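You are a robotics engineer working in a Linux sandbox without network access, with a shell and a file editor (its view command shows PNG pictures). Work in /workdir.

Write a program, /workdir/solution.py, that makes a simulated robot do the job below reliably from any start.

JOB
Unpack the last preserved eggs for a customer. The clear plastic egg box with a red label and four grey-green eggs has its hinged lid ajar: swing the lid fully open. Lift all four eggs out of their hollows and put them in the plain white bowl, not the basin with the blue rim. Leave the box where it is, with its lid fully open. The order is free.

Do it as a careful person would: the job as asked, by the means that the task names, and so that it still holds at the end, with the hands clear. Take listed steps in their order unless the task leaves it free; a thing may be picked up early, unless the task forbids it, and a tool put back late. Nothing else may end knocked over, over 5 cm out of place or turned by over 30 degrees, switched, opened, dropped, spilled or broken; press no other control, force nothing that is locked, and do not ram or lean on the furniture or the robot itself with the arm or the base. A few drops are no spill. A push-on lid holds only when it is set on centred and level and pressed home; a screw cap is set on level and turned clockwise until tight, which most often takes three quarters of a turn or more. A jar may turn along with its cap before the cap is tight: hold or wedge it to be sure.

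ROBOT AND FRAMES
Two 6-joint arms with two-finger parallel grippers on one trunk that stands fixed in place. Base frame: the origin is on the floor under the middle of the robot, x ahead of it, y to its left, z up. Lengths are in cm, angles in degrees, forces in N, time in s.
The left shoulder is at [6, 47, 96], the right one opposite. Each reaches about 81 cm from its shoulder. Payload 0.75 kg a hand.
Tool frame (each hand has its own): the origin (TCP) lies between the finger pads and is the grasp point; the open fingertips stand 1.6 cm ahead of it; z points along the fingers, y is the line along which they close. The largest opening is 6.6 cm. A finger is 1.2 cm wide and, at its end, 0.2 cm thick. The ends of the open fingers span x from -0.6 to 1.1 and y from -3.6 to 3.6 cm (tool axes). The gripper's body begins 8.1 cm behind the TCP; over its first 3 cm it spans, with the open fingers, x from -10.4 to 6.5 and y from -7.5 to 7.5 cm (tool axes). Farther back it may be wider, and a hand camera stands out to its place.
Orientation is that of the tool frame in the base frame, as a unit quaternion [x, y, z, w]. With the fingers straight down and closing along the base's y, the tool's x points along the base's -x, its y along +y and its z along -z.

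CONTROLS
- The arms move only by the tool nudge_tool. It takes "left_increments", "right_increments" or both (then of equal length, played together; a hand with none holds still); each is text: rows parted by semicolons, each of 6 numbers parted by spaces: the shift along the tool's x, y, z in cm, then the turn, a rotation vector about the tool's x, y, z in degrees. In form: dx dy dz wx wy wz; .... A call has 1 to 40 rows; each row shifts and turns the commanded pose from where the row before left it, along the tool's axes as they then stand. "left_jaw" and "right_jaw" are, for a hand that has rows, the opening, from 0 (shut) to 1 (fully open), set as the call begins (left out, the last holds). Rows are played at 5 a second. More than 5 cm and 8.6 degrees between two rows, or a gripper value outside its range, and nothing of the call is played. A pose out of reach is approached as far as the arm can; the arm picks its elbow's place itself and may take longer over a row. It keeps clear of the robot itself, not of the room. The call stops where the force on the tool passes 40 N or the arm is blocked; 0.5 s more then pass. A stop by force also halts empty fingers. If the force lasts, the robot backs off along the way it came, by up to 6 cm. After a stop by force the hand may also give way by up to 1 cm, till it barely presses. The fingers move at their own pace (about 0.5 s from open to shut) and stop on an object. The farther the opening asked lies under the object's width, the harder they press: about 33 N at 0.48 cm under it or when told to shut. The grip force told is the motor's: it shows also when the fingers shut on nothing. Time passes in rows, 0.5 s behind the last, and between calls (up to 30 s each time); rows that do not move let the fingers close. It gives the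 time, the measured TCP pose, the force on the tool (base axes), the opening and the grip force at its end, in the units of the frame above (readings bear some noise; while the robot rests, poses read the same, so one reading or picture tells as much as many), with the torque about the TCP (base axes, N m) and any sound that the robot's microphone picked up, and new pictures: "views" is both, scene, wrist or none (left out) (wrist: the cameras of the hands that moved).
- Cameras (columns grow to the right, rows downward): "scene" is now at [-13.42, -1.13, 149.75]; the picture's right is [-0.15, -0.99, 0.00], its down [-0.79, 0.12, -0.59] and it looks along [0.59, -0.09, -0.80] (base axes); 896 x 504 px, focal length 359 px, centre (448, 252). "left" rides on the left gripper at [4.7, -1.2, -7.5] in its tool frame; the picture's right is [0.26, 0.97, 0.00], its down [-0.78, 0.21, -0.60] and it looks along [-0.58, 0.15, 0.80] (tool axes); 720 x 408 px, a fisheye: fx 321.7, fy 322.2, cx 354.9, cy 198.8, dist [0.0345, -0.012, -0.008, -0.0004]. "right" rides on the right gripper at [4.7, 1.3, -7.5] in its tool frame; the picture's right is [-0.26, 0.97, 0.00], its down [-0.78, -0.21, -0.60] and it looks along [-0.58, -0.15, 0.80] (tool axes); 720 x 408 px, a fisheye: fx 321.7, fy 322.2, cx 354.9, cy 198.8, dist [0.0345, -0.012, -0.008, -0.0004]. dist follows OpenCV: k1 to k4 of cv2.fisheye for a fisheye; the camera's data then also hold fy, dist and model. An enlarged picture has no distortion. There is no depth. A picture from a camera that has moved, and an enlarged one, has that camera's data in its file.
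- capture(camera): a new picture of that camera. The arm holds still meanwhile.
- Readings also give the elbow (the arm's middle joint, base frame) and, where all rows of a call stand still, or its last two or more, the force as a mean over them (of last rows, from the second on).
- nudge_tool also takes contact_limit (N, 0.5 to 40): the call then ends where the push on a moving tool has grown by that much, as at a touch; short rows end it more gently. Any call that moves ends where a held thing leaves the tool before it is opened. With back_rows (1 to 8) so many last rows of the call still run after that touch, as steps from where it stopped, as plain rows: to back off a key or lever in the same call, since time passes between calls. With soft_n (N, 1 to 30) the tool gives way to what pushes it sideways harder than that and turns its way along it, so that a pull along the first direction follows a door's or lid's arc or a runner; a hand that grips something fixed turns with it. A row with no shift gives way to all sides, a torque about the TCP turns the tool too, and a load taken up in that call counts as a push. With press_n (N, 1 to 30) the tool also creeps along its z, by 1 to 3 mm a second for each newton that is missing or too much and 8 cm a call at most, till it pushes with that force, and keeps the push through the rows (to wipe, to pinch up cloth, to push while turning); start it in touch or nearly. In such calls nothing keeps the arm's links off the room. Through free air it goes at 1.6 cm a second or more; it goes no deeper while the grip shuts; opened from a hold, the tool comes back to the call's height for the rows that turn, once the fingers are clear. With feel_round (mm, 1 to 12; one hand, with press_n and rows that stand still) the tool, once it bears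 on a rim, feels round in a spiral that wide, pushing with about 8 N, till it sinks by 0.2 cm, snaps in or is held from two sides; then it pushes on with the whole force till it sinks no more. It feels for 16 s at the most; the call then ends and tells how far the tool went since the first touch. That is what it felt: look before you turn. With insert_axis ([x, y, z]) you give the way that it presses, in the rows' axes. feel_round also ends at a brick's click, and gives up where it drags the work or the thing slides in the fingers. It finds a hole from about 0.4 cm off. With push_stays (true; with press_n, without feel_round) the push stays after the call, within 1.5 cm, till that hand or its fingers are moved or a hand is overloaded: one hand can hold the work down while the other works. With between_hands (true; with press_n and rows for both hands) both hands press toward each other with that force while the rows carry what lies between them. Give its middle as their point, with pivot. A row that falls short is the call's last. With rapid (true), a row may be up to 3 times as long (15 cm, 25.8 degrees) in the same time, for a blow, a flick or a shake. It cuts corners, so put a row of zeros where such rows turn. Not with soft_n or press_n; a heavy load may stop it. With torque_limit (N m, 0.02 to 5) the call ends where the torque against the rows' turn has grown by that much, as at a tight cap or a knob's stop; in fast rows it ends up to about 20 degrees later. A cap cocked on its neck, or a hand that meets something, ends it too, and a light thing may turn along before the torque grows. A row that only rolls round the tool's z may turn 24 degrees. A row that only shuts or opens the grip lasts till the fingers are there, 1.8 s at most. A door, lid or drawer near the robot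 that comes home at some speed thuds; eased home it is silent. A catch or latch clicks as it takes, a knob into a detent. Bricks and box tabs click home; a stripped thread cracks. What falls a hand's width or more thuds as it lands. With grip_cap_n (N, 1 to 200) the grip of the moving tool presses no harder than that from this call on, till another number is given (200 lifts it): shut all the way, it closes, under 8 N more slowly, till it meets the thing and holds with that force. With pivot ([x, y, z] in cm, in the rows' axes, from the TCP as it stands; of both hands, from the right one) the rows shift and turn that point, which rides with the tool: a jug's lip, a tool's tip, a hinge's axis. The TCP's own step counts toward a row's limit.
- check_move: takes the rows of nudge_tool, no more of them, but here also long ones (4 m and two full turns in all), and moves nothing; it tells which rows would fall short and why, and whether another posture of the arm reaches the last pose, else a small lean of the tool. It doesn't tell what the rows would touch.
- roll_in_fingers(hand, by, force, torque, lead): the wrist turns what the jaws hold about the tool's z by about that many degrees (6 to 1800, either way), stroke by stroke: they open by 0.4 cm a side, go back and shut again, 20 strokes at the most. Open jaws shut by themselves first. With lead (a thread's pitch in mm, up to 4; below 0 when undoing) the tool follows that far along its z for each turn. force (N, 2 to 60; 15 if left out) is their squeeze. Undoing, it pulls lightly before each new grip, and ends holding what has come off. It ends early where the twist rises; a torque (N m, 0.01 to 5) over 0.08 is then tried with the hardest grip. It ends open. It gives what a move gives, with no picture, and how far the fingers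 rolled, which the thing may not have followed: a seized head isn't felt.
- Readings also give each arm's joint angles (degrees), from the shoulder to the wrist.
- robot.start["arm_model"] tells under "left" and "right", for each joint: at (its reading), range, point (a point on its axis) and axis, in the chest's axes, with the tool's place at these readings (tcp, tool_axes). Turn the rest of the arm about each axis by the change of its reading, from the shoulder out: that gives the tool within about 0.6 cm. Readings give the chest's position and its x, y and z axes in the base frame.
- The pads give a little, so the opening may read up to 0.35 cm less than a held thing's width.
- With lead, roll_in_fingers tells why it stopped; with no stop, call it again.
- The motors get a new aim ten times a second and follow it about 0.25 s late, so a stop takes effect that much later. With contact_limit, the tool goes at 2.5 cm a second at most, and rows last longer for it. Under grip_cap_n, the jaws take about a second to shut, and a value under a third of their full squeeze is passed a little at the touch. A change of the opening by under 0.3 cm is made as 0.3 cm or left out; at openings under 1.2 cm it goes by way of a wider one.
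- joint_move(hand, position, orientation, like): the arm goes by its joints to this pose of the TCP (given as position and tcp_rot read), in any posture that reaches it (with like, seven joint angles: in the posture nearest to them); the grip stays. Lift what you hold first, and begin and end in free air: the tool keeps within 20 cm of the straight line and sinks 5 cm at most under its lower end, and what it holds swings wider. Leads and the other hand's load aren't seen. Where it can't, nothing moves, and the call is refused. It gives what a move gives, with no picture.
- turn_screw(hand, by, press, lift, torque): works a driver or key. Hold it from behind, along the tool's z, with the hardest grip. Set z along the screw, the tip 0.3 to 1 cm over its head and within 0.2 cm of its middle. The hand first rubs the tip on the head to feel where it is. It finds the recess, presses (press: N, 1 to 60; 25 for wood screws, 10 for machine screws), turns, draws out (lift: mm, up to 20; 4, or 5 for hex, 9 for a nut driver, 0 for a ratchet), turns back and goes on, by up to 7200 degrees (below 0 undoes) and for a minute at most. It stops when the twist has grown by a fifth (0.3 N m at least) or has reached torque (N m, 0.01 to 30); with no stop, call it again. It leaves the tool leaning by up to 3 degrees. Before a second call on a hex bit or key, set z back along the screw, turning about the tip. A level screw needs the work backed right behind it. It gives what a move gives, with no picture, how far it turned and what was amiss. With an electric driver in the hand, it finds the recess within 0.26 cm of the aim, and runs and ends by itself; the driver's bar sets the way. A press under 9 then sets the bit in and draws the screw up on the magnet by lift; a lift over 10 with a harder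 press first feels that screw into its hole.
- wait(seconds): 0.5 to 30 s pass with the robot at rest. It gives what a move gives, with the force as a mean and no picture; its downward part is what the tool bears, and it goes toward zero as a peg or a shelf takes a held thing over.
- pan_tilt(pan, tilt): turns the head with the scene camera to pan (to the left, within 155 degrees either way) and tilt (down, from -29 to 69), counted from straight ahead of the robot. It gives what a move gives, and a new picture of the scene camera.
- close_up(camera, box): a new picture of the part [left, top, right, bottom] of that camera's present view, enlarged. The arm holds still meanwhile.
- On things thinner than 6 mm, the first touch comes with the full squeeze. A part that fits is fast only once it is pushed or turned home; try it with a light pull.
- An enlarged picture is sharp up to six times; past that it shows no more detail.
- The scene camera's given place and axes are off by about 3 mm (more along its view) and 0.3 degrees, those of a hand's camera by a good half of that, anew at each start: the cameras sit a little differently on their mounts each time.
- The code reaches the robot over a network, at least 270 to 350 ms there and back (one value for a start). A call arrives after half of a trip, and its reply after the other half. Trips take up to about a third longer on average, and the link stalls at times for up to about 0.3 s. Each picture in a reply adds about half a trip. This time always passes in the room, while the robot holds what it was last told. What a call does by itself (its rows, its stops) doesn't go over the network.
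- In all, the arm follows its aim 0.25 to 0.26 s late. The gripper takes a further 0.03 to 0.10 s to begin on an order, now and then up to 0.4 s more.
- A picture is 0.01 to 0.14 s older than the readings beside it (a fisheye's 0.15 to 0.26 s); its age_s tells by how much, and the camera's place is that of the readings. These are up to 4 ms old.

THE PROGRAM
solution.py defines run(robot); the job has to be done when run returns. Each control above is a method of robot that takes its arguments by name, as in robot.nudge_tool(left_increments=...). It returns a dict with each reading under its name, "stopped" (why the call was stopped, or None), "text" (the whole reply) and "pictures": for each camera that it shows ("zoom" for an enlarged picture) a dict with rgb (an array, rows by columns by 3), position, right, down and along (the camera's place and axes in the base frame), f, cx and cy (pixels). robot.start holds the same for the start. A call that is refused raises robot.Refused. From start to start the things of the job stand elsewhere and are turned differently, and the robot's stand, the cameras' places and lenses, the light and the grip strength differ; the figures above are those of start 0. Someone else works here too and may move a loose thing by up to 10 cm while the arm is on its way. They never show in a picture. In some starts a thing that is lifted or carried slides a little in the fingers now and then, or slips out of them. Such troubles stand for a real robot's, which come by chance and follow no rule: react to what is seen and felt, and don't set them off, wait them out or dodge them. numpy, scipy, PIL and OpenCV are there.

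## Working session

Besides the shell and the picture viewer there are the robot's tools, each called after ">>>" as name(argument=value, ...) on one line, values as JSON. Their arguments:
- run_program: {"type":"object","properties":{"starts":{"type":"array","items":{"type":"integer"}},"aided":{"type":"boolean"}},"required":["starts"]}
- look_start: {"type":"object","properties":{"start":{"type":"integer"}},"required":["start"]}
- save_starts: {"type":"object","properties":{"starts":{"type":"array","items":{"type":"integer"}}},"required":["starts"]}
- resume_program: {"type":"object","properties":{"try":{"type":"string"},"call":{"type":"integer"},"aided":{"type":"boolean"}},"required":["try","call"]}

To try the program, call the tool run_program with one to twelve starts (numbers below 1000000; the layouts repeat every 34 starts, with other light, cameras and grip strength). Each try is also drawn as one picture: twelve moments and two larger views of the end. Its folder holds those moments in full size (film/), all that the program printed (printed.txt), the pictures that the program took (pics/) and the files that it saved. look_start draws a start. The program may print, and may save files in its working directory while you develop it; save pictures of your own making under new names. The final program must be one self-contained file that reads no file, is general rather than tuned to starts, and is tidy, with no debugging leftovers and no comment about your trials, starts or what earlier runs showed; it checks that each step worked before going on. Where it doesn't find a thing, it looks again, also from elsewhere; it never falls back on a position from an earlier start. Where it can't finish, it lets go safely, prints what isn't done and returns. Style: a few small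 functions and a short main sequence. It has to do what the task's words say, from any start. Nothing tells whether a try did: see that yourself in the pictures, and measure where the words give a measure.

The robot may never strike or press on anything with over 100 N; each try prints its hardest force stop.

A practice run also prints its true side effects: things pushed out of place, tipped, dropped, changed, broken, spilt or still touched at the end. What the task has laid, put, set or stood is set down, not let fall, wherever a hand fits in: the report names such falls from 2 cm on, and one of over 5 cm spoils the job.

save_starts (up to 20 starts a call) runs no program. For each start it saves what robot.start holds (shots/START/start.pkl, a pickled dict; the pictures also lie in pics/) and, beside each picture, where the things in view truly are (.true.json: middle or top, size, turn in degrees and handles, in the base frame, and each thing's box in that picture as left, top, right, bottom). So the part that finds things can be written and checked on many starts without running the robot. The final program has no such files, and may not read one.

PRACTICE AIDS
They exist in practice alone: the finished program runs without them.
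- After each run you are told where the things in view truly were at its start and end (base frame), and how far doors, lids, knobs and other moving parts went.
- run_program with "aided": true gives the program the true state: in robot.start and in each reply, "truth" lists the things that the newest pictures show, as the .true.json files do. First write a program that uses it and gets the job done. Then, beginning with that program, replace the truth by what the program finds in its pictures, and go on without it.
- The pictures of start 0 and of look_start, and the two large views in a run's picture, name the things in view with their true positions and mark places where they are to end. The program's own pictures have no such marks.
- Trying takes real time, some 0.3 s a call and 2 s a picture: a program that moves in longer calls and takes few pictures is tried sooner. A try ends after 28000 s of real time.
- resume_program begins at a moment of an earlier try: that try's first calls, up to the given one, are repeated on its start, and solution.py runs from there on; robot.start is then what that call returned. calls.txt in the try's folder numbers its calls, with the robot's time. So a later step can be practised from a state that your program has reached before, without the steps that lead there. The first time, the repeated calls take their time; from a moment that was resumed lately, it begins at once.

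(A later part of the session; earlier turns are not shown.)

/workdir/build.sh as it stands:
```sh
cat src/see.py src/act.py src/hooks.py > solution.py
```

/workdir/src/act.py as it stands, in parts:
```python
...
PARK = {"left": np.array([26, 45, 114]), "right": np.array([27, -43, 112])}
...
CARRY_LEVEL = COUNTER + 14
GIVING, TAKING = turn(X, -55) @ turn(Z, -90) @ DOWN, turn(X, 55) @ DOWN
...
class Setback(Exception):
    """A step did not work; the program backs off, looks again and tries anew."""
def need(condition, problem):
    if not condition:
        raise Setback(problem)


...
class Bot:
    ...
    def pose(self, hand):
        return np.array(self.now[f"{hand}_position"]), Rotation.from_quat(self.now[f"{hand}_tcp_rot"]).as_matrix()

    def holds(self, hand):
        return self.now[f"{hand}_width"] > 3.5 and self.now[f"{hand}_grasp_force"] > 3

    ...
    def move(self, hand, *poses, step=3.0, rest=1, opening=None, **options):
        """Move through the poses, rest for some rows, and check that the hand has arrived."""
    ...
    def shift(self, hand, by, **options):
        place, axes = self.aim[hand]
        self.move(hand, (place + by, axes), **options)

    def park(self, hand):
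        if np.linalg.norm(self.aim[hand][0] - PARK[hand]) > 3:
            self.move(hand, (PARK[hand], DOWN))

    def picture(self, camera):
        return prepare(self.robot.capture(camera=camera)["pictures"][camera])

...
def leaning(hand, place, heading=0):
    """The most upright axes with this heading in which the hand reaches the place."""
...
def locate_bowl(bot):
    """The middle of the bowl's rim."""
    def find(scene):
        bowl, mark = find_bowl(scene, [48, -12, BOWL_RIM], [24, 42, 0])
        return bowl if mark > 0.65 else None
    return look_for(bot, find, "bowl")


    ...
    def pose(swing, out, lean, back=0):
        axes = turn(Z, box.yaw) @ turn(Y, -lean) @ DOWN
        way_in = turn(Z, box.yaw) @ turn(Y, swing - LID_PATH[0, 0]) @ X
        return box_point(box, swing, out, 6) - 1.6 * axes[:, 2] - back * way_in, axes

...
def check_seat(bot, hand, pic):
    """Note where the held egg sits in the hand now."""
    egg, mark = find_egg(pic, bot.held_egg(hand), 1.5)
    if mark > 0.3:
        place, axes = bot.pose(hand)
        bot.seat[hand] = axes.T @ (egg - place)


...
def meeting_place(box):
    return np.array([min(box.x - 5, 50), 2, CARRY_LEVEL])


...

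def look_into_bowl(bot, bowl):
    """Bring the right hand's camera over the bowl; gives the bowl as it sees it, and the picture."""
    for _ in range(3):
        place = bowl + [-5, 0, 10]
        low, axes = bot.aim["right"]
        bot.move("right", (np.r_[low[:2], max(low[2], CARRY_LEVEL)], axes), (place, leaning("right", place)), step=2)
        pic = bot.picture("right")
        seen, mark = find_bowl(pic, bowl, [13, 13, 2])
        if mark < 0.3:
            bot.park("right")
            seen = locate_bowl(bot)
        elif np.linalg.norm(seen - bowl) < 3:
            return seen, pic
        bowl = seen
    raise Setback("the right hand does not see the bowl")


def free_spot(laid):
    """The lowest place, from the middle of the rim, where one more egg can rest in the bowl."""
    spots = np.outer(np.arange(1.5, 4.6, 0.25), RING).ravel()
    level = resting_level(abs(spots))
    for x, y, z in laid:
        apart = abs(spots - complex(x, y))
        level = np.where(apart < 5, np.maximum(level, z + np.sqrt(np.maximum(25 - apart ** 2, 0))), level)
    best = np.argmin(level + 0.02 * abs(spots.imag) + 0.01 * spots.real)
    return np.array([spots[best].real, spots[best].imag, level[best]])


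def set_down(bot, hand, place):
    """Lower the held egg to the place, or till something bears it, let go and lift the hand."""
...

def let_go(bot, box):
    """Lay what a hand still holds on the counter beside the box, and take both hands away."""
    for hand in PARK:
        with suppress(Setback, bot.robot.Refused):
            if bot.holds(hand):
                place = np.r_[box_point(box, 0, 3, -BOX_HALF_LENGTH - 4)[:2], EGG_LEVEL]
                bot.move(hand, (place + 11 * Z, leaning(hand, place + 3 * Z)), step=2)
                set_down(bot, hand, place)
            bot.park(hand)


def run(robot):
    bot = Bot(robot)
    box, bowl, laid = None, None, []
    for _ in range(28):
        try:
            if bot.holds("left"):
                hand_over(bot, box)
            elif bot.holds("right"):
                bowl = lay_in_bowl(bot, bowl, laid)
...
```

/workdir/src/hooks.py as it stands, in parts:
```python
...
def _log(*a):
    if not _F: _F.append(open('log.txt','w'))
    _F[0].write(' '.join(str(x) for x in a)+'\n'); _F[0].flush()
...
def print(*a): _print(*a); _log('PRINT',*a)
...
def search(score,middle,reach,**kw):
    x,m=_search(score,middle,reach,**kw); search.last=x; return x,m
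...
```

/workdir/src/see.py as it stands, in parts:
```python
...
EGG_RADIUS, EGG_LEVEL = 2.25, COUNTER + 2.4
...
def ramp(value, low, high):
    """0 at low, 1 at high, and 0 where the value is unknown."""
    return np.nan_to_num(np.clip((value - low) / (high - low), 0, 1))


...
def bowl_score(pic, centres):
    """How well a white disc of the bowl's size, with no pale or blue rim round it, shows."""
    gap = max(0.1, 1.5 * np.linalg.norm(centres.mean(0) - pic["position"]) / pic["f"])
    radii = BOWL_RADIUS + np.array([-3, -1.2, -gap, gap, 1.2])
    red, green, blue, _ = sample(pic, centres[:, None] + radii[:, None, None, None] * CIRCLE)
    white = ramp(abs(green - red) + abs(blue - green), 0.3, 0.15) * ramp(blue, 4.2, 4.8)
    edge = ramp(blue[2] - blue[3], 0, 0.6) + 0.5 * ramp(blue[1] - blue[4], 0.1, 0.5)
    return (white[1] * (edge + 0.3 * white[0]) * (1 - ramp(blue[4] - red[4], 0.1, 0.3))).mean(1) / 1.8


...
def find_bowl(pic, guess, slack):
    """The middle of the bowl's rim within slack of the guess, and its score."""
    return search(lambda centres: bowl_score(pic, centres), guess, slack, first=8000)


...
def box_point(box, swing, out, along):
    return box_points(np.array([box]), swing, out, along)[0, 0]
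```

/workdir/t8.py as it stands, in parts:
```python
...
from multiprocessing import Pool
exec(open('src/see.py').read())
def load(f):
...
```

```bash
cd /workdir && python - <<'EOF'
s=open('src/see.py').read()
s=s.replace("white = ramp(abs(green - red) + abs(blue - green), 0.3, 0.15) * ramp(blue, 4.2, 4.8)","white = ramp(abs(green - red) + abs(blue - green), 0.45, 0.27) * ramp(blue, 4.0, 4.6)")
open('src/see.py','w').write(s)
s=open('src/act.py').read()
old=s[s.index("def look_into_bowl"):s.index("def free_spot")]
new='''def sight_bowl(bot, bowl):
    """The bowl as the right hand's camera sees it, or None if it is not where expected; and the picture."""
    pic = bot.picture("right")
    seen, mark = find_bowl(pic, bowl, [12, 12, 2])
    return seen if mark > 0.12 and np.linalg.norm(seen - bowl) < 4.5 else None, pic


def look_into_bowl(bot, bowl):
    """Bring the right hand's camera over the bowl; gives the bowl as it sees it, and the picture."""
    for _ in range(3):
        place = bowl + [-6, 0, 10]
        low, axes = bot.aim["right"]
        bot.move("right", (np.r_[low[:2], max(low[2], CARRY_LEVEL)], axes), (place, leaning("right", place)), step=2)
        seen, pic = sight_bowl(bot, bowl)
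        if seen is not None:
            return seen, pic
        bot.park("right")
        bowl = locate_bowl(bot)
    raise Setback("the right hand does not see the bowl")


'''
s=s.replace(old,new)
s=s.replace('''    pic = bot.picture("right")
    check_seat(bot, "right", pic)
    bowl, mark = find_bowl(pic, bowl, [2.5, 2.5, 1.2])
    need(mark > 0.15, "the bowl is not under the hand")
''','''    bowl, pic = sight_bowl(bot, bowl)
    need(bowl is not None, "the bowl is not under the hand")
    check_seat(bot, "right", pic)
''')
old=s[s.index("def let_go"):s.index("def run(robot)")]
new='''def let_go(bot, box, bowl):
    """Lay down an egg that is still held, in an empty hollow or well beside the bowl, and park the hands."""
    for hand in PARK:
        with suppress(Setback, bot.robot.Refused):
            if bot.holds(hand):
                x, y, _ = box_point(box, 0, 3.5, 5.4)
                place = np.array([x, y if hand == "left" else bowl[1] - 22, EGG_LEVEL])
                bot.move(hand, (place + 15 * Z, leaning(hand, place + 3 * Z, box.yaw)), step=2)
                set_down(bot, hand, place)
            bot.park(hand)


'''
s=s.replace(old,new).replace("    let_go(bot, box)\n","    let_go(bot, box, bowl)\n")
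open('src/act.py','w').write(s)
EOF
cat > src/exp.py <<'EOF'

_N=[0]
def _drop(bot,hand):
    _log('PRINT DROP',hand,bot.pose(hand)[0].round(0))
    bot.move(hand,rest=2,opening=6.6); bot.move(hand,rest=4,opening=0); raise Setback('dropped')
_p,_h,_l=pick,hand_over,look_into_bowl
def pick(bot,egg,box,bowl):
    _p(bot,egg,box,bowl); _N[0]+=1
    h='left' if bot.holds('left') else 'right'
    if _N[0]==1: bot.shift(h,np.array([0,-1.5,2]),step=1); _drop(bot,h)
    if _N[0]==3 and h=='left':
        bot.move(h,(np.r_[bot.aim[h][0][:2],CARRY_LEVEL],bot.aim[h][1]),(meeting_place(box),GIVING),step=2); _drop(bot,h)
def look_into_bowl(bot,bowl):
    if _N[0]==5 and bot.holds('right'):
        a=bot.aim['right']; p=(a[0]+bowl+[-6,0,10])/2; bot.move('right',(p,leaning('right',p)),step=2); _drop(bot,'right')
    r=_l(bot,bowl)
    if _N[0]==7 and bot.holds('right'): _drop(bot,'right')
    return r
EOF
cat src/see.py src/act.py src/hooks.py src/exp.py > solution.py; python -c "import solution"
```

```text
(no output)
```

>>> run_program(starts=[7,16,9,14], aided=true)

```text
start 7: the program ran to its end; ended at 718 s after 376 calls; force stops 0; side effects: large egg box egg on the floor; picture: runs/018_start7/film.png
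truly, at the start (base frame, cm): large egg box lid middle [49.8, 21.9, 92.2], turned to 23.6 degrees (shut 0.0, open 170.0); large preserved egg middle [45.6, 21.9, 87.5], turned -91.0 degrees; noodle bowl middle [51.4, -8.9, 89.2], turned -164.0 degrees; large preserved egg middle [45.7, 16.4, 87.5], turned 90.0 degrees; large preserved egg middle [45.7, 11.0, 87.5], turned -90.0 degrees; large preserved egg middle [51.4, 16.4, 87.5], turned 90.0 degrees; large egg box middle [48.5, 21.9, 86.4], turned -90.0 degrees; sweet rice cracker pack middle [48.6, 43.1, 89.2], turned -88.0 degrees; sweet rice cracker pack middle [48.4, 43.3, 86.7], turned -92.0 degrees; white tray middle [51.6, 48.5, 88.7], turned -89.0 degrees; sweet rice cracker pack middle [57.4, 43.6, 88.4], turned -86.0 degrees; sweet rice cracker pack middle [58.4, 43.6, 86.2], turned -89.0 degrees; bottle cap middle [71.5, 42.4, 105.3], turned -78.0 degrees; one key middle [69.7, 21.4, 89.6], slid to -0.0 (shut 0.0, open 0.2); two key middle [69.7, 19.0, 89.6], slid to -0.0 (shut 0.0, open 0.2); three key middle [69.7, 16.7, 89.6], slid to -0.0 (shut 0.0, open 0.2)
truly, at the end (base frame, cm): large egg box lid middle [61.0, 23.1, 86.4], turned to 170.0 degrees (shut 0.0, open 170.0); large preserved egg middle [49.6, -6.7, 89.2], turned 150.0 degrees; noodle bowl middle [51.4, -8.9, 89.2], turned -164.0 degrees; large preserved egg middle [30.8, 15.2, 2.3], turned 46.0 degrees; large preserved egg middle [48.8, -11.2, 90.0], turned -134.0 degrees; large preserved egg middle [53.1, -9.9, 88.3], turned -108.0 degrees; sweet rice cracker pack middle [48.6, 43.1, 89.2], turned -87.0 degrees; sweet rice cracker pack middle [48.4, 43.4, 86.7], turned -91.0 degrees; white tray middle [51.6, 48.6, 88.7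], turned -89.0 degrees; milk biscuit roll middle [47.6, 72.1, 92.5], turned -90.0 degrees; sweet rice cracker pack middle [57.5, 43.7, 88.4], turned -86.0 degrees; milk biscuit roll middle [47.8, 68.7, 87.9], turned -90.0 degrees; large egg box middle [47.9, 23.3, 86.8], turned -91.0 degrees; sweet rice cracker pack middle [58.5, 43.7, 86.2], turned -89.0 degrees; sweet rice cracker pack middle [46.9, 79.7, 95.1], turned -168.0 degrees
truly, parts that move: large egg box lid turns from 0 (shut) to 170 (open) degrees: 23.6 at the start, 23.6 to 170 on the way, 170 at the end; one key slides from 0 (shut) to 2 (open) mm: -0 at the start, -0 to -0 on the way, -0 at the end; two key slides from 0 (shut) to 2 (open) mm: -0 at the start, -0 to -0 on the way, -0 at the end; three key slides from 0 (shut) to 2 (open) mm: -0 at the start, -0 to -0 on the way, -0 at the end; cash drawer slides from 0 (shut) to 330 (open) mm: 0 at the start, 0 to 0 on the way, 0 at the end; four key slides from 0 (shut) to 2 (open) mm: -0 at the start, -0 to -0 on the way, -0 at the end; five key slides from 0 (shut) to 2 (open) mm: -0 at the start, -0 to -0 on the way, -0 at the end; seven key slides from 0 (shut) to 2 (open) mm: -0 at the start, -0 to -0 on the way, -0 at the end
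Setback: dropped
Setback: the fingers did not get round the egg
Setback: dropped
Setback: the fingers did not get round the egg
Setback: [ 53.   3. 108.] is out of the right hand's reach
Setback: [ 53.   3. 108.] is out of the right hand's reach
Setback: [ 53.   3. 108.] is out of the right hand's reach
Setback: [ 53.   3. 108.] is out of the right hand's reach
Setback: [ 53.   3. 108.] is out of the right hand's reach
Setback: [ 53.   3. 108.] is out of the right hand's reach
Setback: [ 53.   3. 108.] is out of the right hand's reach
Setback: [ 53.   3. 108.] is out of the right hand's reach
Setback: [ 53.   3. 108.] is out of the right hand's reach
Setback: [ 53.   3. 108.] is out of the right hand's reach
Setback: [ 53.   3. 108.] is out of the right hand's reach
Setback: [ 53.   3. 108.] is out of the right hand's reach
Setback: [ 53.   3. 108.] is out of the right hand's reach
Setback: [ 53.   3. 108.] is out of the right hand's reach
Setback: [ 53.   3. 108.] is out of the right hand's reach
Not done: only 3 of the 4 eggs are in the bowl.

start 16: the program ran to its end; ended at 520 s after 281 calls; force stops 1, the hardest at 40 N; side effects: none; picture: runs/018_start16/film.png
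truly, at the start (base frame, cm): large egg box lid middle [49.8, 11.9, 92.2], turned to 23.6 degrees (shut 0.0, open 170.0); large preserved egg middle [45.6, 11.9, 87.5], turned -91.0 degrees; noodle bowl middle [47.9, -29.0, 89.2], turned 89.0 degrees; large preserved egg middle [45.7, 6.5, 87.5], turned 90.0 degrees; large preserved egg middle [45.7, 1.1, 87.5], turned -90.0 degrees; large preserved egg middle [51.4, 6.5, 87.5], turned 90.0 degrees; large egg box middle [48.5, 11.9, 86.4], turned -90.0 degrees; sweet rice cracker pack middle [48.6, 33.1, 89.2], turned -88.0 degrees; sweet rice cracker pack middle [48.4, 33.3, 86.7], turned -92.0 degrees; white tray middle [51.6, 38.5, 88.7], turned -89.0 degrees; sweet rice cracker pack middle [57.4, 33.6, 88.4], turned -86.0 degrees; sweet rice cracker pack middle [58.4, 33.6, 86.2], turned -89.0 degrees; bottle cap middle [71.5, 32.4, 105.3], turned -78.0 degrees
truly, at the end (base frame, cm): large egg box lid middle [61.5, 12.2, 86.9], turned to 170.0 degrees (shut 0.0, open 170.0); large preserved egg middle [46.3, -27.5, 89.5], turned 66.0 degrees; noodle bowl middle [48.3, -30.0, 89.2], turned 88.0 degrees; large preserved egg middle [50.9, -27.9, 89.9], turned 26.0 degrees; large preserved egg middle [44.6, -31.9, 90.6], turned -118.0 degrees; large preserved egg middle [48.8, -31.7, 88.1], turned 39.0 degrees; milk biscuit roll middle [47.6, 62.1, 92.5], turned -90.0 degrees; sweet rice cracker pack middle [48.6, 33.1, 89.2], turned -88.0 degrees; milk biscuit roll middle [47.8, 58.7, 87.9], turned -90.0 degrees; white tray middle [51.6, 38.5, 88.7], turned -89.0 degrees; sweet rice cracker pack middle [48.4, 33.3, 86.7], turned -92.0 degrees; sweet rice cracker pack middle [46.9, 69.8, 95.1], turned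 -168.0 degrees; egg cake pack middle [46.2, 69.6, 92.3], turned -88.0 degrees; milk biscuit roll middle [47.2, 65.5, 87.9], turned -90.0 degrees; sweet rice cracker pack middle [57.4, 33.6, 88.4], turned -86.0 degrees; milk biscuit roll middle [47.2, 73.2, 87.9], turned -89.0 degrees
truly, parts that move: large egg box lid turns from 0 (shut) to 170 (open) degrees: 23.6 at the start, 23.6 to 170 on the way, 170 at the end; cash drawer slides from 0 (shut) to 330 (open) mm: 0 at the start, 0 to 0 on the way, 0 at the end; one key slides from 0 (shut) to 2 (open) mm: -0 at the start, -0 to -0 on the way, -0 at the end; two key slides from 0 (shut) to 2 (open) mm: -0 at the start, -0 to -0 on the way, -0 at the end; three key slides from 0 (shut) to 2 (open) mm: -0 at the start, -0 to -0 on the way, -0 at the end; four key slides from 0 (shut) to 2 (open) mm: -0 at the start, -0 to -0 on the way, -0 at the end; five key slides from 0 (shut) to 2 (open) mm: -0 at the start, -0 to -0 on the way, -0 at the end; seven key slides from 0 (shut) to 2 (open) mm: -0 at the start, -0 to -0 on the way, -0 at the end
Setback: dropped
Setback: dropped
Setback: stopped in row 4 (left hand): the force on the tool passed its limit at 40 N (the readings are from after the stop); the commanded pose is now the measured one
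Setback: dropped

start 9: the program ran to its end; ended at 601 s after 315 calls; force stops 0; side effects: large egg box egg was dropped, not set down; large preserved egg was let fall 11 cm into its place; picture: runs/018_start9/film.png
truly, at the start (base frame, cm): large egg box lid middle [39.8, 11.9, 92.2], turned to 23.6 degrees (shut 0.0, open 170.0); large preserved egg middle [35.6, 11.9, 87.5], turned -91.0 degrees; noodle bowl middle [41.0, -26.1, 89.2], turned -158.0 degrees; large preserved egg middle [35.7, 6.4, 87.5], turned 90.0 degrees; large preserved egg middle [35.7, 1.1, 87.5], turned -90.0 degrees; large preserved egg middle [41.4, 6.4, 87.5], turned 90.0 degrees; large egg box middle [38.5, 11.9, 86.4], turned -90.0 degrees; sweet rice cracker pack middle [38.6, 33.1, 89.2], turned -88.0 degrees; sweet rice cracker pack middle [38.4, 33.3, 86.7], turned -92.0 degrees; sweet rice cracker pack middle [47.4, 33.6, 88.4], turned -86.0 degrees; white tray middle [41.6, 38.5, 88.7], turned -89.0 degrees; reset key middle [59.6, 2.0, 89.6], slid to -0.0 (shut 0.0, open 0.2); one key middle [59.7, 11.4, 89.6], slid to -0.0 (shut 0.0, open 0.2); two key middle [59.7, 9.0, 89.6], slid to -0.0 (shut 0.0, open 0.2); bottle cap middle [61.5, 32.4, 105.3], turned -78.0 degrees; add key middle [59.6, 4.3, 89.6], slid to -0.0 (shut 0.0, open 0.2)
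truly, at the end (base frame, cm): large egg box lid middle [51.2, 12.6, 86.4], turned to 170.0 degrees (shut 0.0, open 170.0); large preserved egg middle [43.0, -25.5, 88.4], turned 123.0 degrees; noodle bowl middle [41.0, -26.1, 89.2], turned -158.0 degrees; large preserved egg middle [41.1, -29.4, 90.0], turned 125.0 degrees; large preserved egg middle [45.9, -27.2, 91.8], turned 171.0 degrees; large preserved egg middle [38.5, -25.8, 88.8], turned -25.0 degrees; milk biscuit roll middle [37.6, 62.1, 92.5], turned -90.0 degrees; sweet rice cracker pack middle [38.6, 33.1, 89.2], turned -88.0 degrees; white tray middle [41.6, 38.5, 88.7], turned -89.0 degrees; milk biscuit roll middle [37.8, 58.7, 87.9], turned -90.0 degrees; sweet rice cracker pack middle [38.4, 33.3, 86.7], turned -92.0 degrees; sweet rice cracker pack middle [36.9, 69.7, 95.1], turned -168.0 degrees; egg cake pack middle [36.2, 69.6, 92.3], turned -88.0 degrees; milk biscuit roll middle [37.2, 65.5, 87.9], turned -90.0 degrees; sweet rice cracker pack middle [47.4, 33.6, 88.4], turned -86.0 degrees; bottle cap middle [61.3, 39.1, 105.3], turned -112.0 degrees
truly, parts that move: large egg box lid turns from 0 (shut) to 170 (open) degrees: 23.6 at the start, 23.6 to 170 on the way, 170 at the end; reset key slides from 0 (shut) to 2 (open) mm: -0 at the start, -0 to -0 on the way, -0 at the end; one key slides from 0 (shut) to 2 (open) mm: -0 at the start, -0 to -0 on the way, -0 at the end; two key slides from 0 (shut) to 2 (open) mm: -0 at the start, -0 to -0 on the way, -0 at the end; add key slides from 0 (shut) to 2 (open) mm: -0 at the start, -0 to -0 on the way, -0 at the end; cash drawer slides from 0 (shut) to 330 (open) mm: 0 at the start, 0 to 0 on the way, 0 at the end; three key slides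 from 0 (shut) to 2 (open) mm: -0 at the start, -0 to -0 on the way, -0 at the end; four key slides from 0 (shut) to 2 (open) mm: -0 at the start, -0 to -0 on the way, -0 at the end
Setback: dropped
Setback: dropped
Setback: dropped
Setback: dropped
Setback: an egg is missing

start 14: the program ran to its end; ended at 888 s after 436 calls; force stops 0; side effects: large egg box egg on the floor; picture: runs/018_start14/film.png
truly, at the start (base frame, cm): large egg box lid middle [49.8, 16.9, 92.2], turned to 23.6 degrees (shut 0.0, open 170.0); large preserved egg middle [45.6, 16.9, 87.5], turned -91.0 degrees; noodle bowl middle [51.3, -19.2, 89.2], turned -96.0 degrees; large preserved egg middle [45.7, 11.5, 87.5], turned 90.0 degrees; large preserved egg middle [45.7, 6.1, 87.5], turned -90.0 degrees; large preserved egg middle [51.4, 11.5, 87.5], turned 90.0 degrees; large egg box middle [48.5, 16.9, 86.4], turned -90.0 degrees; sweet rice cracker pack middle [48.6, 38.1, 89.2], turned -88.0 degrees; sweet rice cracker pack middle [48.4, 38.3, 86.7], turned -92.0 degrees; white tray middle [51.6, 43.5, 88.7], turned -89.0 degrees; sweet rice cracker pack middle [57.4, 38.6, 88.4], turned -86.0 degrees; sweet rice cracker pack middle [58.4, 38.6, 86.2], turned -89.0 degrees
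truly, at the end (base frame, cm): large egg box lid middle [61.5, 17.3, 86.4], turned to 170.0 degrees (shut 0.0, open 170.0); large preserved egg middle [56.5, -21.9, 91.2], turned 91.0 degrees; noodle bowl middle [52.1, -22.7, 89.2], turned -110.0 degrees; large preserved egg middle [49.4, -21.7, 89.2], turned -11.0 degrees; large preserved egg middle [46.4, -28.7, 2.2], turned 152.0 degrees; large preserved egg middle [53.6, -23.6, 88.1], turned 17.0 degrees; sweet rice cracker pack middle [48.6, 38.1, 89.2], turned -88.0 degrees; sweet rice cracker pack middle [48.4, 38.3, 86.7], turned -92.0 degrees; white tray middle [51.6, 43.5, 88.7], turned -89.0 degrees; milk biscuit roll middle [47.6, 67.1, 92.5], turned -90.0 degrees; milk biscuit roll middle [47.8, 63.7, 87.9], turned -90.0 degrees; sweet rice cracker pack middle [46.9, 74.8, 95.1], turned -168.0 degrees; sweet rice cracker pack middle [57.4, 38.6, 88.4], turned -86.0 degrees; egg cake pack middle [46.2, 74.6, 92.3], turned -88.0 degrees; milk biscuit roll middle [47.2, 70.5, 87.9], turned -90.0 degrees; sweet rice cracker pack middle [58.4, 38.6, 86.2], turned -89.0 degrees
truly, parts that move: large egg box lid turns from 0 (shut) to 170 (open) degrees: 23.6 at the start, 23.6 to 170 on the way, 170 at the end; one key slides from 0 (shut) to 2 (open) mm: -0 at the start, -0 to -0 on the way, -0 at the end; cash drawer slides from 0 (shut) to 330 (open) mm: 0 at the start, 0 to 0 on the way, 0 at the end; two key slides from 0 (shut) to 2 (open) mm: -0 at the start, -0 to -0 on the way, -0 at the end; three key slides from 0 (shut) to 2 (open) mm: -0 at the start, -0 to -0 on the way, -0 at the end; four key slides from 0 (shut) to 2 (open) mm: -0 at the start, -0 to -0 on the way, -0 at the end; five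 key slides from 0 (shut) to 2 (open) mm: -0 at the start, -0 to -0 on the way, -0 at the end; seven key slides from 0 (shut) to 2 (open) mm: -0 at the start, -0 to -0 on the way, -0 at the end
Setback: dropped
Setback: dropped
Setback: dropped
Setback: an egg is missing
Setback: an egg is missing
Setback: an egg is missing
Setback: an egg is missing
Setback: an egg is missing
Setback: an egg is missing
Setback: an egg is missing
Setback: an egg is missing
Setback: an egg is missing
Setback: an egg is missing
Setback: an egg is missing
Setback: an egg is missing
Setback: an egg is missing
Setback: an egg is missing
Not done: only 3 of the 4 eggs are in the bowl.
```

```bash
cd /workdir && cat > dr.py <<'EOF'
import sys,re
for d in sys.argv[1:]:
    print('==',d); last=None; n=0
    for l in open(d+'/log.txt'):
        l=re.sub(r' +',' ',l.strip())
        if l.startswith('TRUTH') and 'lid [(' in l:
            e=re.sub(r'[\[\],]','',l.split('eggs')[1].replace('], [','; ')); b=re.search(r'bowl \[\(\[(.*?)\]',l)
            if want and b: print('     ->',e,'| bowl',b.group(1)[:11]); want=False
        elif l.startswith('PRINT'):
            want=True
            if l!=last and 'dropped' not in l: print('  ',l[6:70])
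            last=l
        elif l.startswith('pick'): print('   pick',l[5:22].split(']')[0]); last=None
        elif l.startswith('stray'): 
            if 'missing' not in (last or '') and 'reach' not in (last or ''): print('   stray')
        elif l.startswith('open_lid') or n==0: want=False
        n+=1
EOF
python dr.py runs/018_*
```

```text
== runs/018_start14
   pick [51.65 12.19 87.4
   DROP left [50. 11. 96.]
     ->  45.6 16.9 87.5; 45.6 11.4 87.5; 45.8 6.1 87.5; 50.8 11.0 87.6 | bowl 51.3, -19.2
   pick [51.2 11.71 87.4 
   pick [46.11 17.91 87.4
   DROP left [50. 2. 99.]
     ->  56.8 -6.6 87.3; 45.5 11.8 87.5; 45.7 6.4 87.5; 52.7 -19.8 88.1 | bowl 51.3, -19.2
   pick [45.75 12.44 87.4
   pick [46.15 7.12 87.4 
   DROP right [48. -9. 98.]
     ->  56.8 -6.6 87.3; 48.4 -19.2 89.3; 46.4 -28.7 2.2; 53.0 -19.8 88.1 | bowl 51.3, -19.2
   stray
   pick [56.97 -6.01 87.4
   stray
   Setback: an egg is missing
     ->  56.5 -21.9 91.2; 49.4 -21.7 89.2; 46.4 -28.7 2.2; 53.6 -23.6 88.1 | bowl 52.1, -22.7
     ->  56.5 -21.9 91.2; 49.4 -21.7 89.2; 46.4 -28.7 2.2; 53.6 -23.6 88.1 | bowl 52.1, -22.7
     ->  56.5 -21.9 91.2; 49.4 -21.7 89.2; 46.4 -28.7 2.2; 53.6 -23.6 88.1 | bowl 52.1, -22.7
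     ->  56.5 -21.9 91.2; 49.4 -21.7 89.2; 46.4 -28.7 2.2; 53.6 -23.6 88.1 | bowl 52.1, -22.7
     ->  56.5 -21.9 91.2; 49.4 -21.7 89.2; 46.4 -28.7 2.2; 53.6 -23.6 88.1 | bowl 52.1, -22.7
     ->  56.5 -21.9 91.2; 49.4 -21.7 89.2; 46.4 -28.7 2.2; 53.6 -23.6 88.1 | bowl 52.1, -22.7
     ->  56.5 -21.9 91.2; 49.4 -21.7 89.2; 46.4 -28.7 2.2; 53.6 -23.6 88.1 | bowl 52.1, -22.7
     ->  56.5 -21.9 91.2; 49.4 -21.7 89.2; 46.4 -28.7 2.2; 53.6 -23.6 88.1 | bowl 52.1, -22.7
     ->  56.5 -21.9 91.2; 49.4 -21.7 89.2; 46.4 -28.7 2.2; 53.6 -23.6 88.1 | bowl 52.1, -22.7
     ->  56.5 -21.9 91.2; 49.4 -21.7 89.2; 46.4 -28.7 2.2; 53.6 -23.6 88.1 | bowl 52.1, -22.7
     ->  56.5 -21.9 91.2; 49.4 -21.7 89.2; 46.4 -28.7 2.2; 53.6 -23.6 88.1 | bowl 52.1, -22.7
     ->  56.5 -21.9 91.2; 49.4 -21.7 89.2; 46.4 -28.7 2.2; 53.6 -23.6 88.1 | bowl 52.1, -22.7
     ->  56.5 -21.9 91.2; 49.4 -21.7 89.2; 46.4 -28.7 2.2; 53.6 -23.6 88.1 | bowl 52.1, -22.7
   Not done: only 3 of the 4 eggs are in the bowl.
== runs/018_start16
   pick [52.22 6.54 87.4 
   DROP left [51. 6. 94.]
     ->  45.5 11.7 87.5; 45.4 6.3 87.5; 45.7 0.9 87.5; 51.8 6.1 87.5 | bowl 47.9, -29.0
   pick [52.72 6.26 87.4 
   pick [46.61 11.89 87.4
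   DROP left [50. 2. 99.]
     ->  51.7 0.8 87.6; 45.2 6.5 87.5; 45.1 0.6 87.5; 48.5 -30.5 88.1 | bowl 47.9, -29.0
   pick [52.77 0.86 87.4 
   Setback: stopped in row 4 (left hand): the force on the tool pas
     ->  46.0 -26.5 89.5; 45.5 6.2 87.5; 45.3 0.3 87.5; 48.5 -30.5 88.1 | bowl 47.9, -29.0
   pick [46.33 6.31 87.4 
   pick [46.36 0.75 87.4 
   DROP right [ 45. -14. 97.]
     ->  45.9 -26.5 89.5; 50.5 -26.8 89.9; 49.3 -18.3 87.3; 48.4 -30.6 88.1 | bowl 47.9, -29.0
   stray
   pick [ 50. -18.19 87.4
== runs/018_start7
   pick [51.71 16.49 87.4
   DROP left [51. 16. 95.]
     ->  45.5 21.8 87.5; 45.3 16.5 87.5; 45.6 11.0 87.5; 51.7 16.0 87.6 | bowl 51.4, -8.9,
   pick [51.99 16.16 87.4
   Setback: the fingers did not get round the egg
     ->  45.6 21.7 87.5; 45.3 16.4 87.5; 45.7 10.9 87.5; 52.5 -10.2 88.1 | bowl 51.4, -8.9,
   pick [45.98 21.78 87.4
   pick [45.3 16.26 87.4 
   DROP left [50. 2. 99.]
     ->  49.6 -6.7 89.2; 30.8 15.2 2.3; 45.2 10.8 87.5; 53.0 -10.1 88.2 | bowl 51.4, -8.9,
   pick [45.62 10.81 87.4
   Setback: the fingers did not get round the egg
     ->  49.6 -6.7 89.2; 30.8 15.2 2.3; 44.8 12.7 87.5; 53.0 -10.1 88.2 | bowl 51.4, -8.9,
   pick [45.24 12.79 87.4
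   stray
   Setback: [ 53. 3. 108.] is out of the right hand's reach
     ->  49.6 -6.7 89.2; 30.8 15.2 2.3; 48.8 -11.2 90.0; 53.1 -9.9 88.3 | bowl 51.4, -8.9,
     ->  49.6 -6.7 89.2; 30.8 15.2 2.3; 48.8 -11.2 90.0; 53.1 -9.9 88.3 | bowl 51.4, -8.9,
     ->  49.6 -6.7 89.2; 30.8 15.2 2.3; 48.8 -11.2 90.0; 53.1 -9.9 88.3 | bowl 51.4, -8.9,
     ->  49.6 -6.7 89.2; 30.8 15.2 2.3; 48.8 -11.2 90.0; 53.1 -9.9 88.3 | bowl 51.4, -8.9,
     ->  49.6 -6.7 89.2; 30.8 15.2 2.3; 48.8 -11.2 90.0; 53.1 -9.9 88.3 | bowl 51.4, -8.9,
     ->  49.6 -6.7 89.2; 30.8 15.2 2.3; 48.8 -11.2 90.0; 53.1 -9.9 88.3 | bowl 51.4, -8.9,
     ->  49.6 -6.7 89.2; 30.8 15.2 2.3; 48.8 -11.2 90.0; 53.1 -9.9 88.3 | bowl 51.4, -8.9,
     ->  49.6 -6.7 89.2; 30.8 15.2 2.3; 48.8 -11.2 90.0; 53.1 -9.9 88.3 | bowl 51.4, -8.9,
     ->  49.6 -6.7 89.2; 30.8 15.2 2.3; 48.8 -11.2 90.0; 53.1 -9.9 88.3 | bowl 51.4, -8.9,
     ->  49.6 -6.7 89.2; 30.8 15.2 2.3; 48.8 -11.2 90.0; 53.1 -9.9 88.3 | bowl 51.4, -8.9,
     ->  49.6 -6.7 89.2; 30.8 15.2 2.3; 48.8 -11.2 90.0; 53.1 -9.9 88.3 | bowl 51.4, -8.9,
     ->  49.6 -6.7 89.2; 30.8 15.2 2.3; 48.8 -11.2 90.0; 53.1 -9.9 88.3 | bowl 51.4, -8.9,
     ->  49.6 -6.7 89.2; 30.8 15.2 2.3; 48.8 -11.2 90.0; 53.1 -9.9 88.3 | bowl 51.4, -8.9,
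     ->  49.6 -6.7 89.2; 30.8 15.2 2.3; 48.8 -11.2 90.0; 53.1 -9.9 88.3 | bowl 51.4, -8.9,
   Not done: only 3 of the 4 eggs are in the bowl.
== runs/018_start9
   pick [41.09 6.7 87.4 
   DROP left [41. 6. 97.]
     ->  35.6 11.9 87.5; 36.0 6.4 87.5; 35.6 1.0 87.5; 41.8 6.4 87.5 | bowl 41.0, -26.1
   pick [41.44 6.62 87.4 
   pick [35.41 12.24 87.4
   DROP left [39. 2. 99.]
     ->  41.1 1.5 87.4; 35.7 7.1 87.5; 35.5 1.5 87.5; 39.2 -26.5 88.3 | bowl 41.0, -26.1
   pick [40.94 1.8 87.4 
   pick [35.44 7.28 87.4 
   DROP right [ 37. -12. 101.]
     ->  43.7 -26.1 89.3; 36.0 -9.2 87.3; 35.4 1.4 87.5; 39.1 -26.2 88.3 | bowl 41.0, -26.1
   pick [35.33 1.76 87.4 
   stray
   pick [35.56 -8.9 87.4 
   DROP right [ 35. -26. 103.]
     ->  43.0 -25.5 88.4; 41.1 -29.4 90.0; 45.9 -27.2 91.8; 38.5 -25.8 88.8 | bowl 41.0, -26.1
   stray
   Setback: an egg is missing
     ->  43.0 -25.5 88.4; 41.1 -29.4 90.0; 45.9 -27.2 91.8; 38.5 -25.8 88.8 | bowl 41.0, -26.1
```

```bash
cd /workdir && wc -l src/*.py && cat build.sh && cat src/see.py
```

```text
  402 src/act.py
  274 src/act_v1.py
  398 src/act_v2.py
   18 src/exp.py
   75 src/hooks.py
  219 src/see.py
 1386 total
cat src/see.py src/act.py src/hooks.py > solution.py
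"""Swing the egg box's lid fully open and lay its four eggs in the white bowl.

Lengths are in cm and angles in degrees, in the robot's base frame.
"""
from collections import namedtuple
from contextlib import suppress

import cv2
import numpy as np
from scipy.spatial.transform import Rotation

X, Y, Z = np.eye(3)
RING = np.exp(2j * np.pi * np.arange(48) / 48)
CIRCLE = np.outer(RING.real, X) + np.outer(RING.imag, Y)
DBG = []

COUNTER = 85.0
WORK_MIDDLE, WORK_REACH = np.array([46.0, -3.0]), np.array([22.0, 45.0])
EGG_RADIUS, EGG_LEVEL = 2.25, COUNTER + 2.4
BOWL_RADIUS, BOWL_RIM = 9.45, COUNTER + 8.5
BOX_DEPTH, BOX_HALF_LENGTH, BOX_RIM = 12.85, 14.53, COUNTER + 2.8
LID_HOLLOW, LABEL_NEAR, LABEL_FAR, LABEL_HALF_LENGTH = 2.75, 1.15, 6.75, 12.65

Box = namedtuple("Box", "x y yaw lid")  # the hinge's middle, the box's turn, the lid's angle


def unit(v):
    return v / np.linalg.norm(v, axis=-1, keepdims=True)


def turn(axis, degrees):
    return Rotation.from_rotvec(unit(axis) * degrees, degrees=True).as_matrix()


def ramp(value, low, high):
    """0 at low, 1 at high, and 0 where the value is unknown."""
    return np.nan_to_num(np.clip((value - low) / (high - low), 0, 1))


def prepare(pic):
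    """Add the picture's log colours, and a map of its thin bright lines, in a frame of NaN."""
    colours = np.log(cv2.GaussianBlur(pic["rgb"].astype(np.float32), (0, 0), 1.1) + 8)
    lines = cv2.morphologyEx(colours[..., 1], cv2.MORPH_TOPHAT, np.ones((9, 9)))
    lines = np.tanh(lines / 0.25)
    layers = np.dstack([colours, lines + cv2.GaussianBlur(lines, (0, 0), 3)])
    return dict(pic, layers=np.pad(layers, [(1, 1), (1, 1), (0, 0)], constant_values=np.nan))


def project(pic, points):
    """The columns and rows at which points show in a picture."""
    rel = points - np.asarray(pic["position"])
    x, y, z = (rel @ np.asarray(pic[axis]) for axis in ("right", "down", "along"))
    scale = 1 / np.maximum(z, 1e-6)
    if pic.get("model") == "fisheye":
        side = np.hypot(x, y) + 1e-9
        angle = np.arctan2(side, z)
        scale = angle * np.polyval([*pic["dist"][::-1], 1], angle ** 2) / side
    return pic["cx"] + pic["f"] * x * scale, pic["cy"] + pic.get("fy", pic["f"]) * y * scale


def sample(pic, points):
    """Log red, green and blue and the line strength that the picture shows at points."""
    columns, rows = project(pic, points)
    height, width, _ = pic["layers"].shape
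    values = pic["layers"][np.clip(rows + 1, 0, height - 1).astype(int),
                           np.clip(columns + 1, 0, width - 1).astype(int)]
    return np.moveaxis(values, -1, 0)


def search(score, middle, reach, first=3000, keep=60, rounds=50):
    """The parameters within reach of the middle that score best, and their score."""
    rng = np.random.default_rng(0)
    middle, reach = np.array(middle, float), np.array(reach, float)
    tries = rng.uniform(-1, 1, (first, len(middle)))
    marks = np.concatenate([score(middle + reach * part) for part in np.array_split(tries, first // 1000)])
    for _ in range(rounds):
        best = np.argsort(-marks)[:keep]
        base, one, other = tries[rng.choice(best, (3, keep))]
        new = np.clip(base + 0.7 * (one - other), -1, 1)
        tries, marks = np.r_[tries[best], new], np.r_[marks[best], score(middle + reach * new)]
    return middle + reach * tries[marks.argmax()], marks.max()


def egg_outlines(pic, eggs):
    """The offsets from centre to outline, for rows of an egg's centre and its stretch to an oval."""
    sight = eggs[:, :3] - pic["position"]
    across = unit(np.cross(pic["down"], sight))
    upward = np.cross(unit(sight), across)
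    stretch = eggs[:, 3:4] + 1j * eggs[:, 4:5]
    oval = (RING * (1 + abs(stretch)) + stretch * RING.conj()) * EGG_RADIUS
    oval /= np.sqrt(np.maximum(1 - EGG_RADIUS ** 2 / (sight ** 2).sum(1, keepdims=True), 0.1))
    return oval.real[..., None] * across[:, None] + oval.imag[..., None] * upward[:, None]


def egg_score(pic, eggs):
    """How well grey-green ovals stand out from what lies round them."""
    far = np.linalg.norm(eggs[:, :3] - pic["position"], axis=1).mean()
    gap = max(0.03, 1.3 * far / pic["f"] / EGG_RADIUS)
    scales = np.array([0.3, 0.65, 1 - 3 * gap, 1 - gap, 1 + gap, 1.12 + gap])[:, None, None, None]
    red, green, blue, _ = sample(pic, eggs[:, None, :3] + scales * egg_outlines(pic, eggs))
    tint = green - red
    eggy = ramp(tint, -0.02, 0.07) * ramp(tint, 0.45, 0.33) * ramp(abs(blue - green + 0.06), 0.22, 0.13)
    greener, brighter = np.diff(-tint[2:5], axis=0), abs(np.diff(green[2:5], axis=0))
    step = 3 * (greener[1] - 0.5 * abs(greener[0])).clip(0)
    step = np.nan_to_num(step + (brighter[1] - brighter[0]).clip(0) * (1 - 0.7 * eggy[5]))
    edge = step / (step + 0.3) * ramp(tint[2], -0.3, -0.1)
    marks = (edge + 0.2 * eggy[1] * (1 - eggy[5])).mean(1) * np.sqrt(eggy[:2].mean((0, 2)))
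    stretch = np.hypot(eggs[:, 3], eggs[:, 4])
    return marks - 3 * np.maximum(stretch - 0.1, 0) - 2 * (stretch - 0.04) ** 2


def find_egg(pic, guess, slack, known=()):
    """The centre of an egg within slack of the guess, other than the known ones, and its score."""
    def score(eggs):
        sight = unit(eggs[:, :3] - pic["position"])
        taken = sum(np.linalg.norm(np.cross(sight, egg - pic["position"]), axis=1) < 2.6 for egg in known)
        return egg_score(pic, eggs) - taken
    egg, mark = search(score, [*guess, 0, 0], [*(np.ones(3) * slack), 0.1, 0.1])
    return egg[:3], mark


def find_eggs(pic, middle, reach, least):
    """All eggs within reach of the middle that score at least so much."""
    eggs = []
    while len(eggs) < 4:
        egg, mark = find_egg(pic, middle, reach, eggs)
        if mark < least:
            break
        eggs.append(egg)
    return eggs


def resting_level(radius):
    """The height over the rim of an egg's centre, when it lies this far from the bowl's middle."""
    return -5.35 + 1.3 * np.maximum(radius - 1.95, 0)


def find_laid_eggs(pic, bowl):
    """The eggs in the bowl, told by their tint against its white; places from the rim's middle."""
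    def tint(points):
        red, green, _, _ = sample(pic, points)
        return green - red

    white = np.nanmedian(tint(bowl - 1.5 * Z + 7.5 * CIRCLE))
    flat = (np.arange(0.3, 6.5, 0.3)[:, None, None] * CIRCLE).reshape(-1, 3)
    spots = flat + np.outer(resting_level(np.linalg.norm(flat, axis=1)), Z)
    outlines = egg_outlines(pic, np.c_[bowl + spots, 0 * spots[:, :2]])
    points = bowl + spots[:, None] + np.array([0.3, 0.6, 0.85, 1.25])[:, None, None, None] * outlines
    eggy = ramp(tint(points) - white, 0.04, 0.1)
    fit = eggy[:3].mean((0, 2)) ** 4 * (0.5 + (eggy[2] * (1 - eggy[3])).mean(1))
    sights, fresh, laid = unit(points[1:3] - pic["position"]), eggy[1:3], []
    while len(laid) < 4:
        marks = fit * fresh.mean((0, 2))
        DBG.append(marks.max())
        if marks.max() < 0.2:
            break
        laid.append(spots[marks.argmax()])
        aside = np.linalg.norm(np.cross(sights, bowl + laid[-1] - pic["position"]), axis=-1)
        fresh = fresh * (aside > 1.1 * EGG_RADIUS)
    return laid


def bowl_score(pic, centres):
    """How well a white disc of the bowl's size, with no pale or blue rim round it, shows."""
    gap = max(0.1, 1.5 * np.linalg.norm(centres.mean(0) - pic["position"]) / pic["f"])
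    radii = BOWL_RADIUS + np.array([-3, -1.2, -gap, gap, 1.2])
    red, green, blue, _ = sample(pic, centres[:, None] + radii[:, None, None, None] * CIRCLE)
    white = ramp(abs(green - red) + abs(blue - green), 0.45, 0.27) * ramp(blue, 4.0, 4.6)
    edge = ramp(blue[2] - blue[3], 0, 0.6) + 0.5 * ramp(blue[1] - blue[4], 0.1, 0.5)
    return (white[1] * (edge + 0.3 * white[0]) * (1 - ramp(blue[4] - red[4], 0.1, 0.3))).mean(1) / 1.8


def box_points(boxes, swing, out, along, hollow=0):
    """Points of boxes: so far out from the hinge and along it, swung up from the base's rim."""
    swing = np.radians(swing)
    ahead = hollow * np.sin(swing) - out * np.cos(swing)
    flat = boxes[:, :1] + 1j * boxes[:, 1:2] + (ahead + 1j * along) * np.exp(1j * np.radians(boxes[:, 2:3]))
    up = BOX_RIM + out * np.sin(swing) + hollow * np.cos(swing)
    return np.stack(np.broadcast_arrays(flat.real, flat.imag, up), -1)


def frame(near, far, half_length):
    """Points round a rectangle that lies along the hinge: how far out and how far along."""
    ends, sides = np.linspace(near + 0.8, far - 0.8, 8), np.linspace(-0.9, 0.9, 12) * half_length
    return (np.r_[ends, ends, np.repeat([near, far], 12)],
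            np.r_[np.repeat([-half_length, half_length], 8), sides, sides])


def box_score(pic, boxes):
    """How well the white rims of base and lid, the red label and its yellow logo show."""
    def on_lid(out, along):
        return sample(pic, box_points(boxes, lid, out, along, LID_HOLLOW))

    def label_red(margin):
        red, green, _, _ = on_lid(*frame(LABEL_NEAR - margin, LABEL_FAR + margin, LABEL_HALF_LENGTH + margin))
        return 2 * red - green

    lid, rim = boxes[:, 3:], frame(0.1, BOX_DEPTH, BOX_HALF_LENGTH)
    base_rim, lid_rim = (ramp(sample(pic, box_points(boxes, swing, *rim))[3], 0, 2).mean(1) for swing in (0, lid))
    label = sum(ramp(label_red(-margin) - label_red(margin), 0.2, 1.2).mean(1) for margin in (0.15, 0.8)) / 2
    spot = 1.7 * RING[::4]
    red, green, blue, _ = on_lid((LABEL_NEAR + LABEL_FAR) / 2 + spot.real, spot.imag)
    logo = (ramp(green - blue, 0.1, 0.5) * ramp(red - green, -0.15, -0.05)).mean(1)
    return 0.35 * base_rim + 0.2 * lid_rim + 0.3 * label + 0.15 * logo


def find_bowl(pic, guess, slack):
    """The middle of the bowl's rim within slack of the guess, and its score."""
    return search(lambda centres: bowl_score(pic, centres), guess, slack, first=8000)


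def find_box(pic, guess, slack):
    """The box within slack of the guess, and its score."""
    box, mark = search(lambda boxes: box_score(pic, boxes), guess, slack, first=40000, keep=150)
    return Box(*box), mark


def box_point(box, swing, out, along):
    return box_points(np.array([box]), swing, out, along)[0, 0]
```

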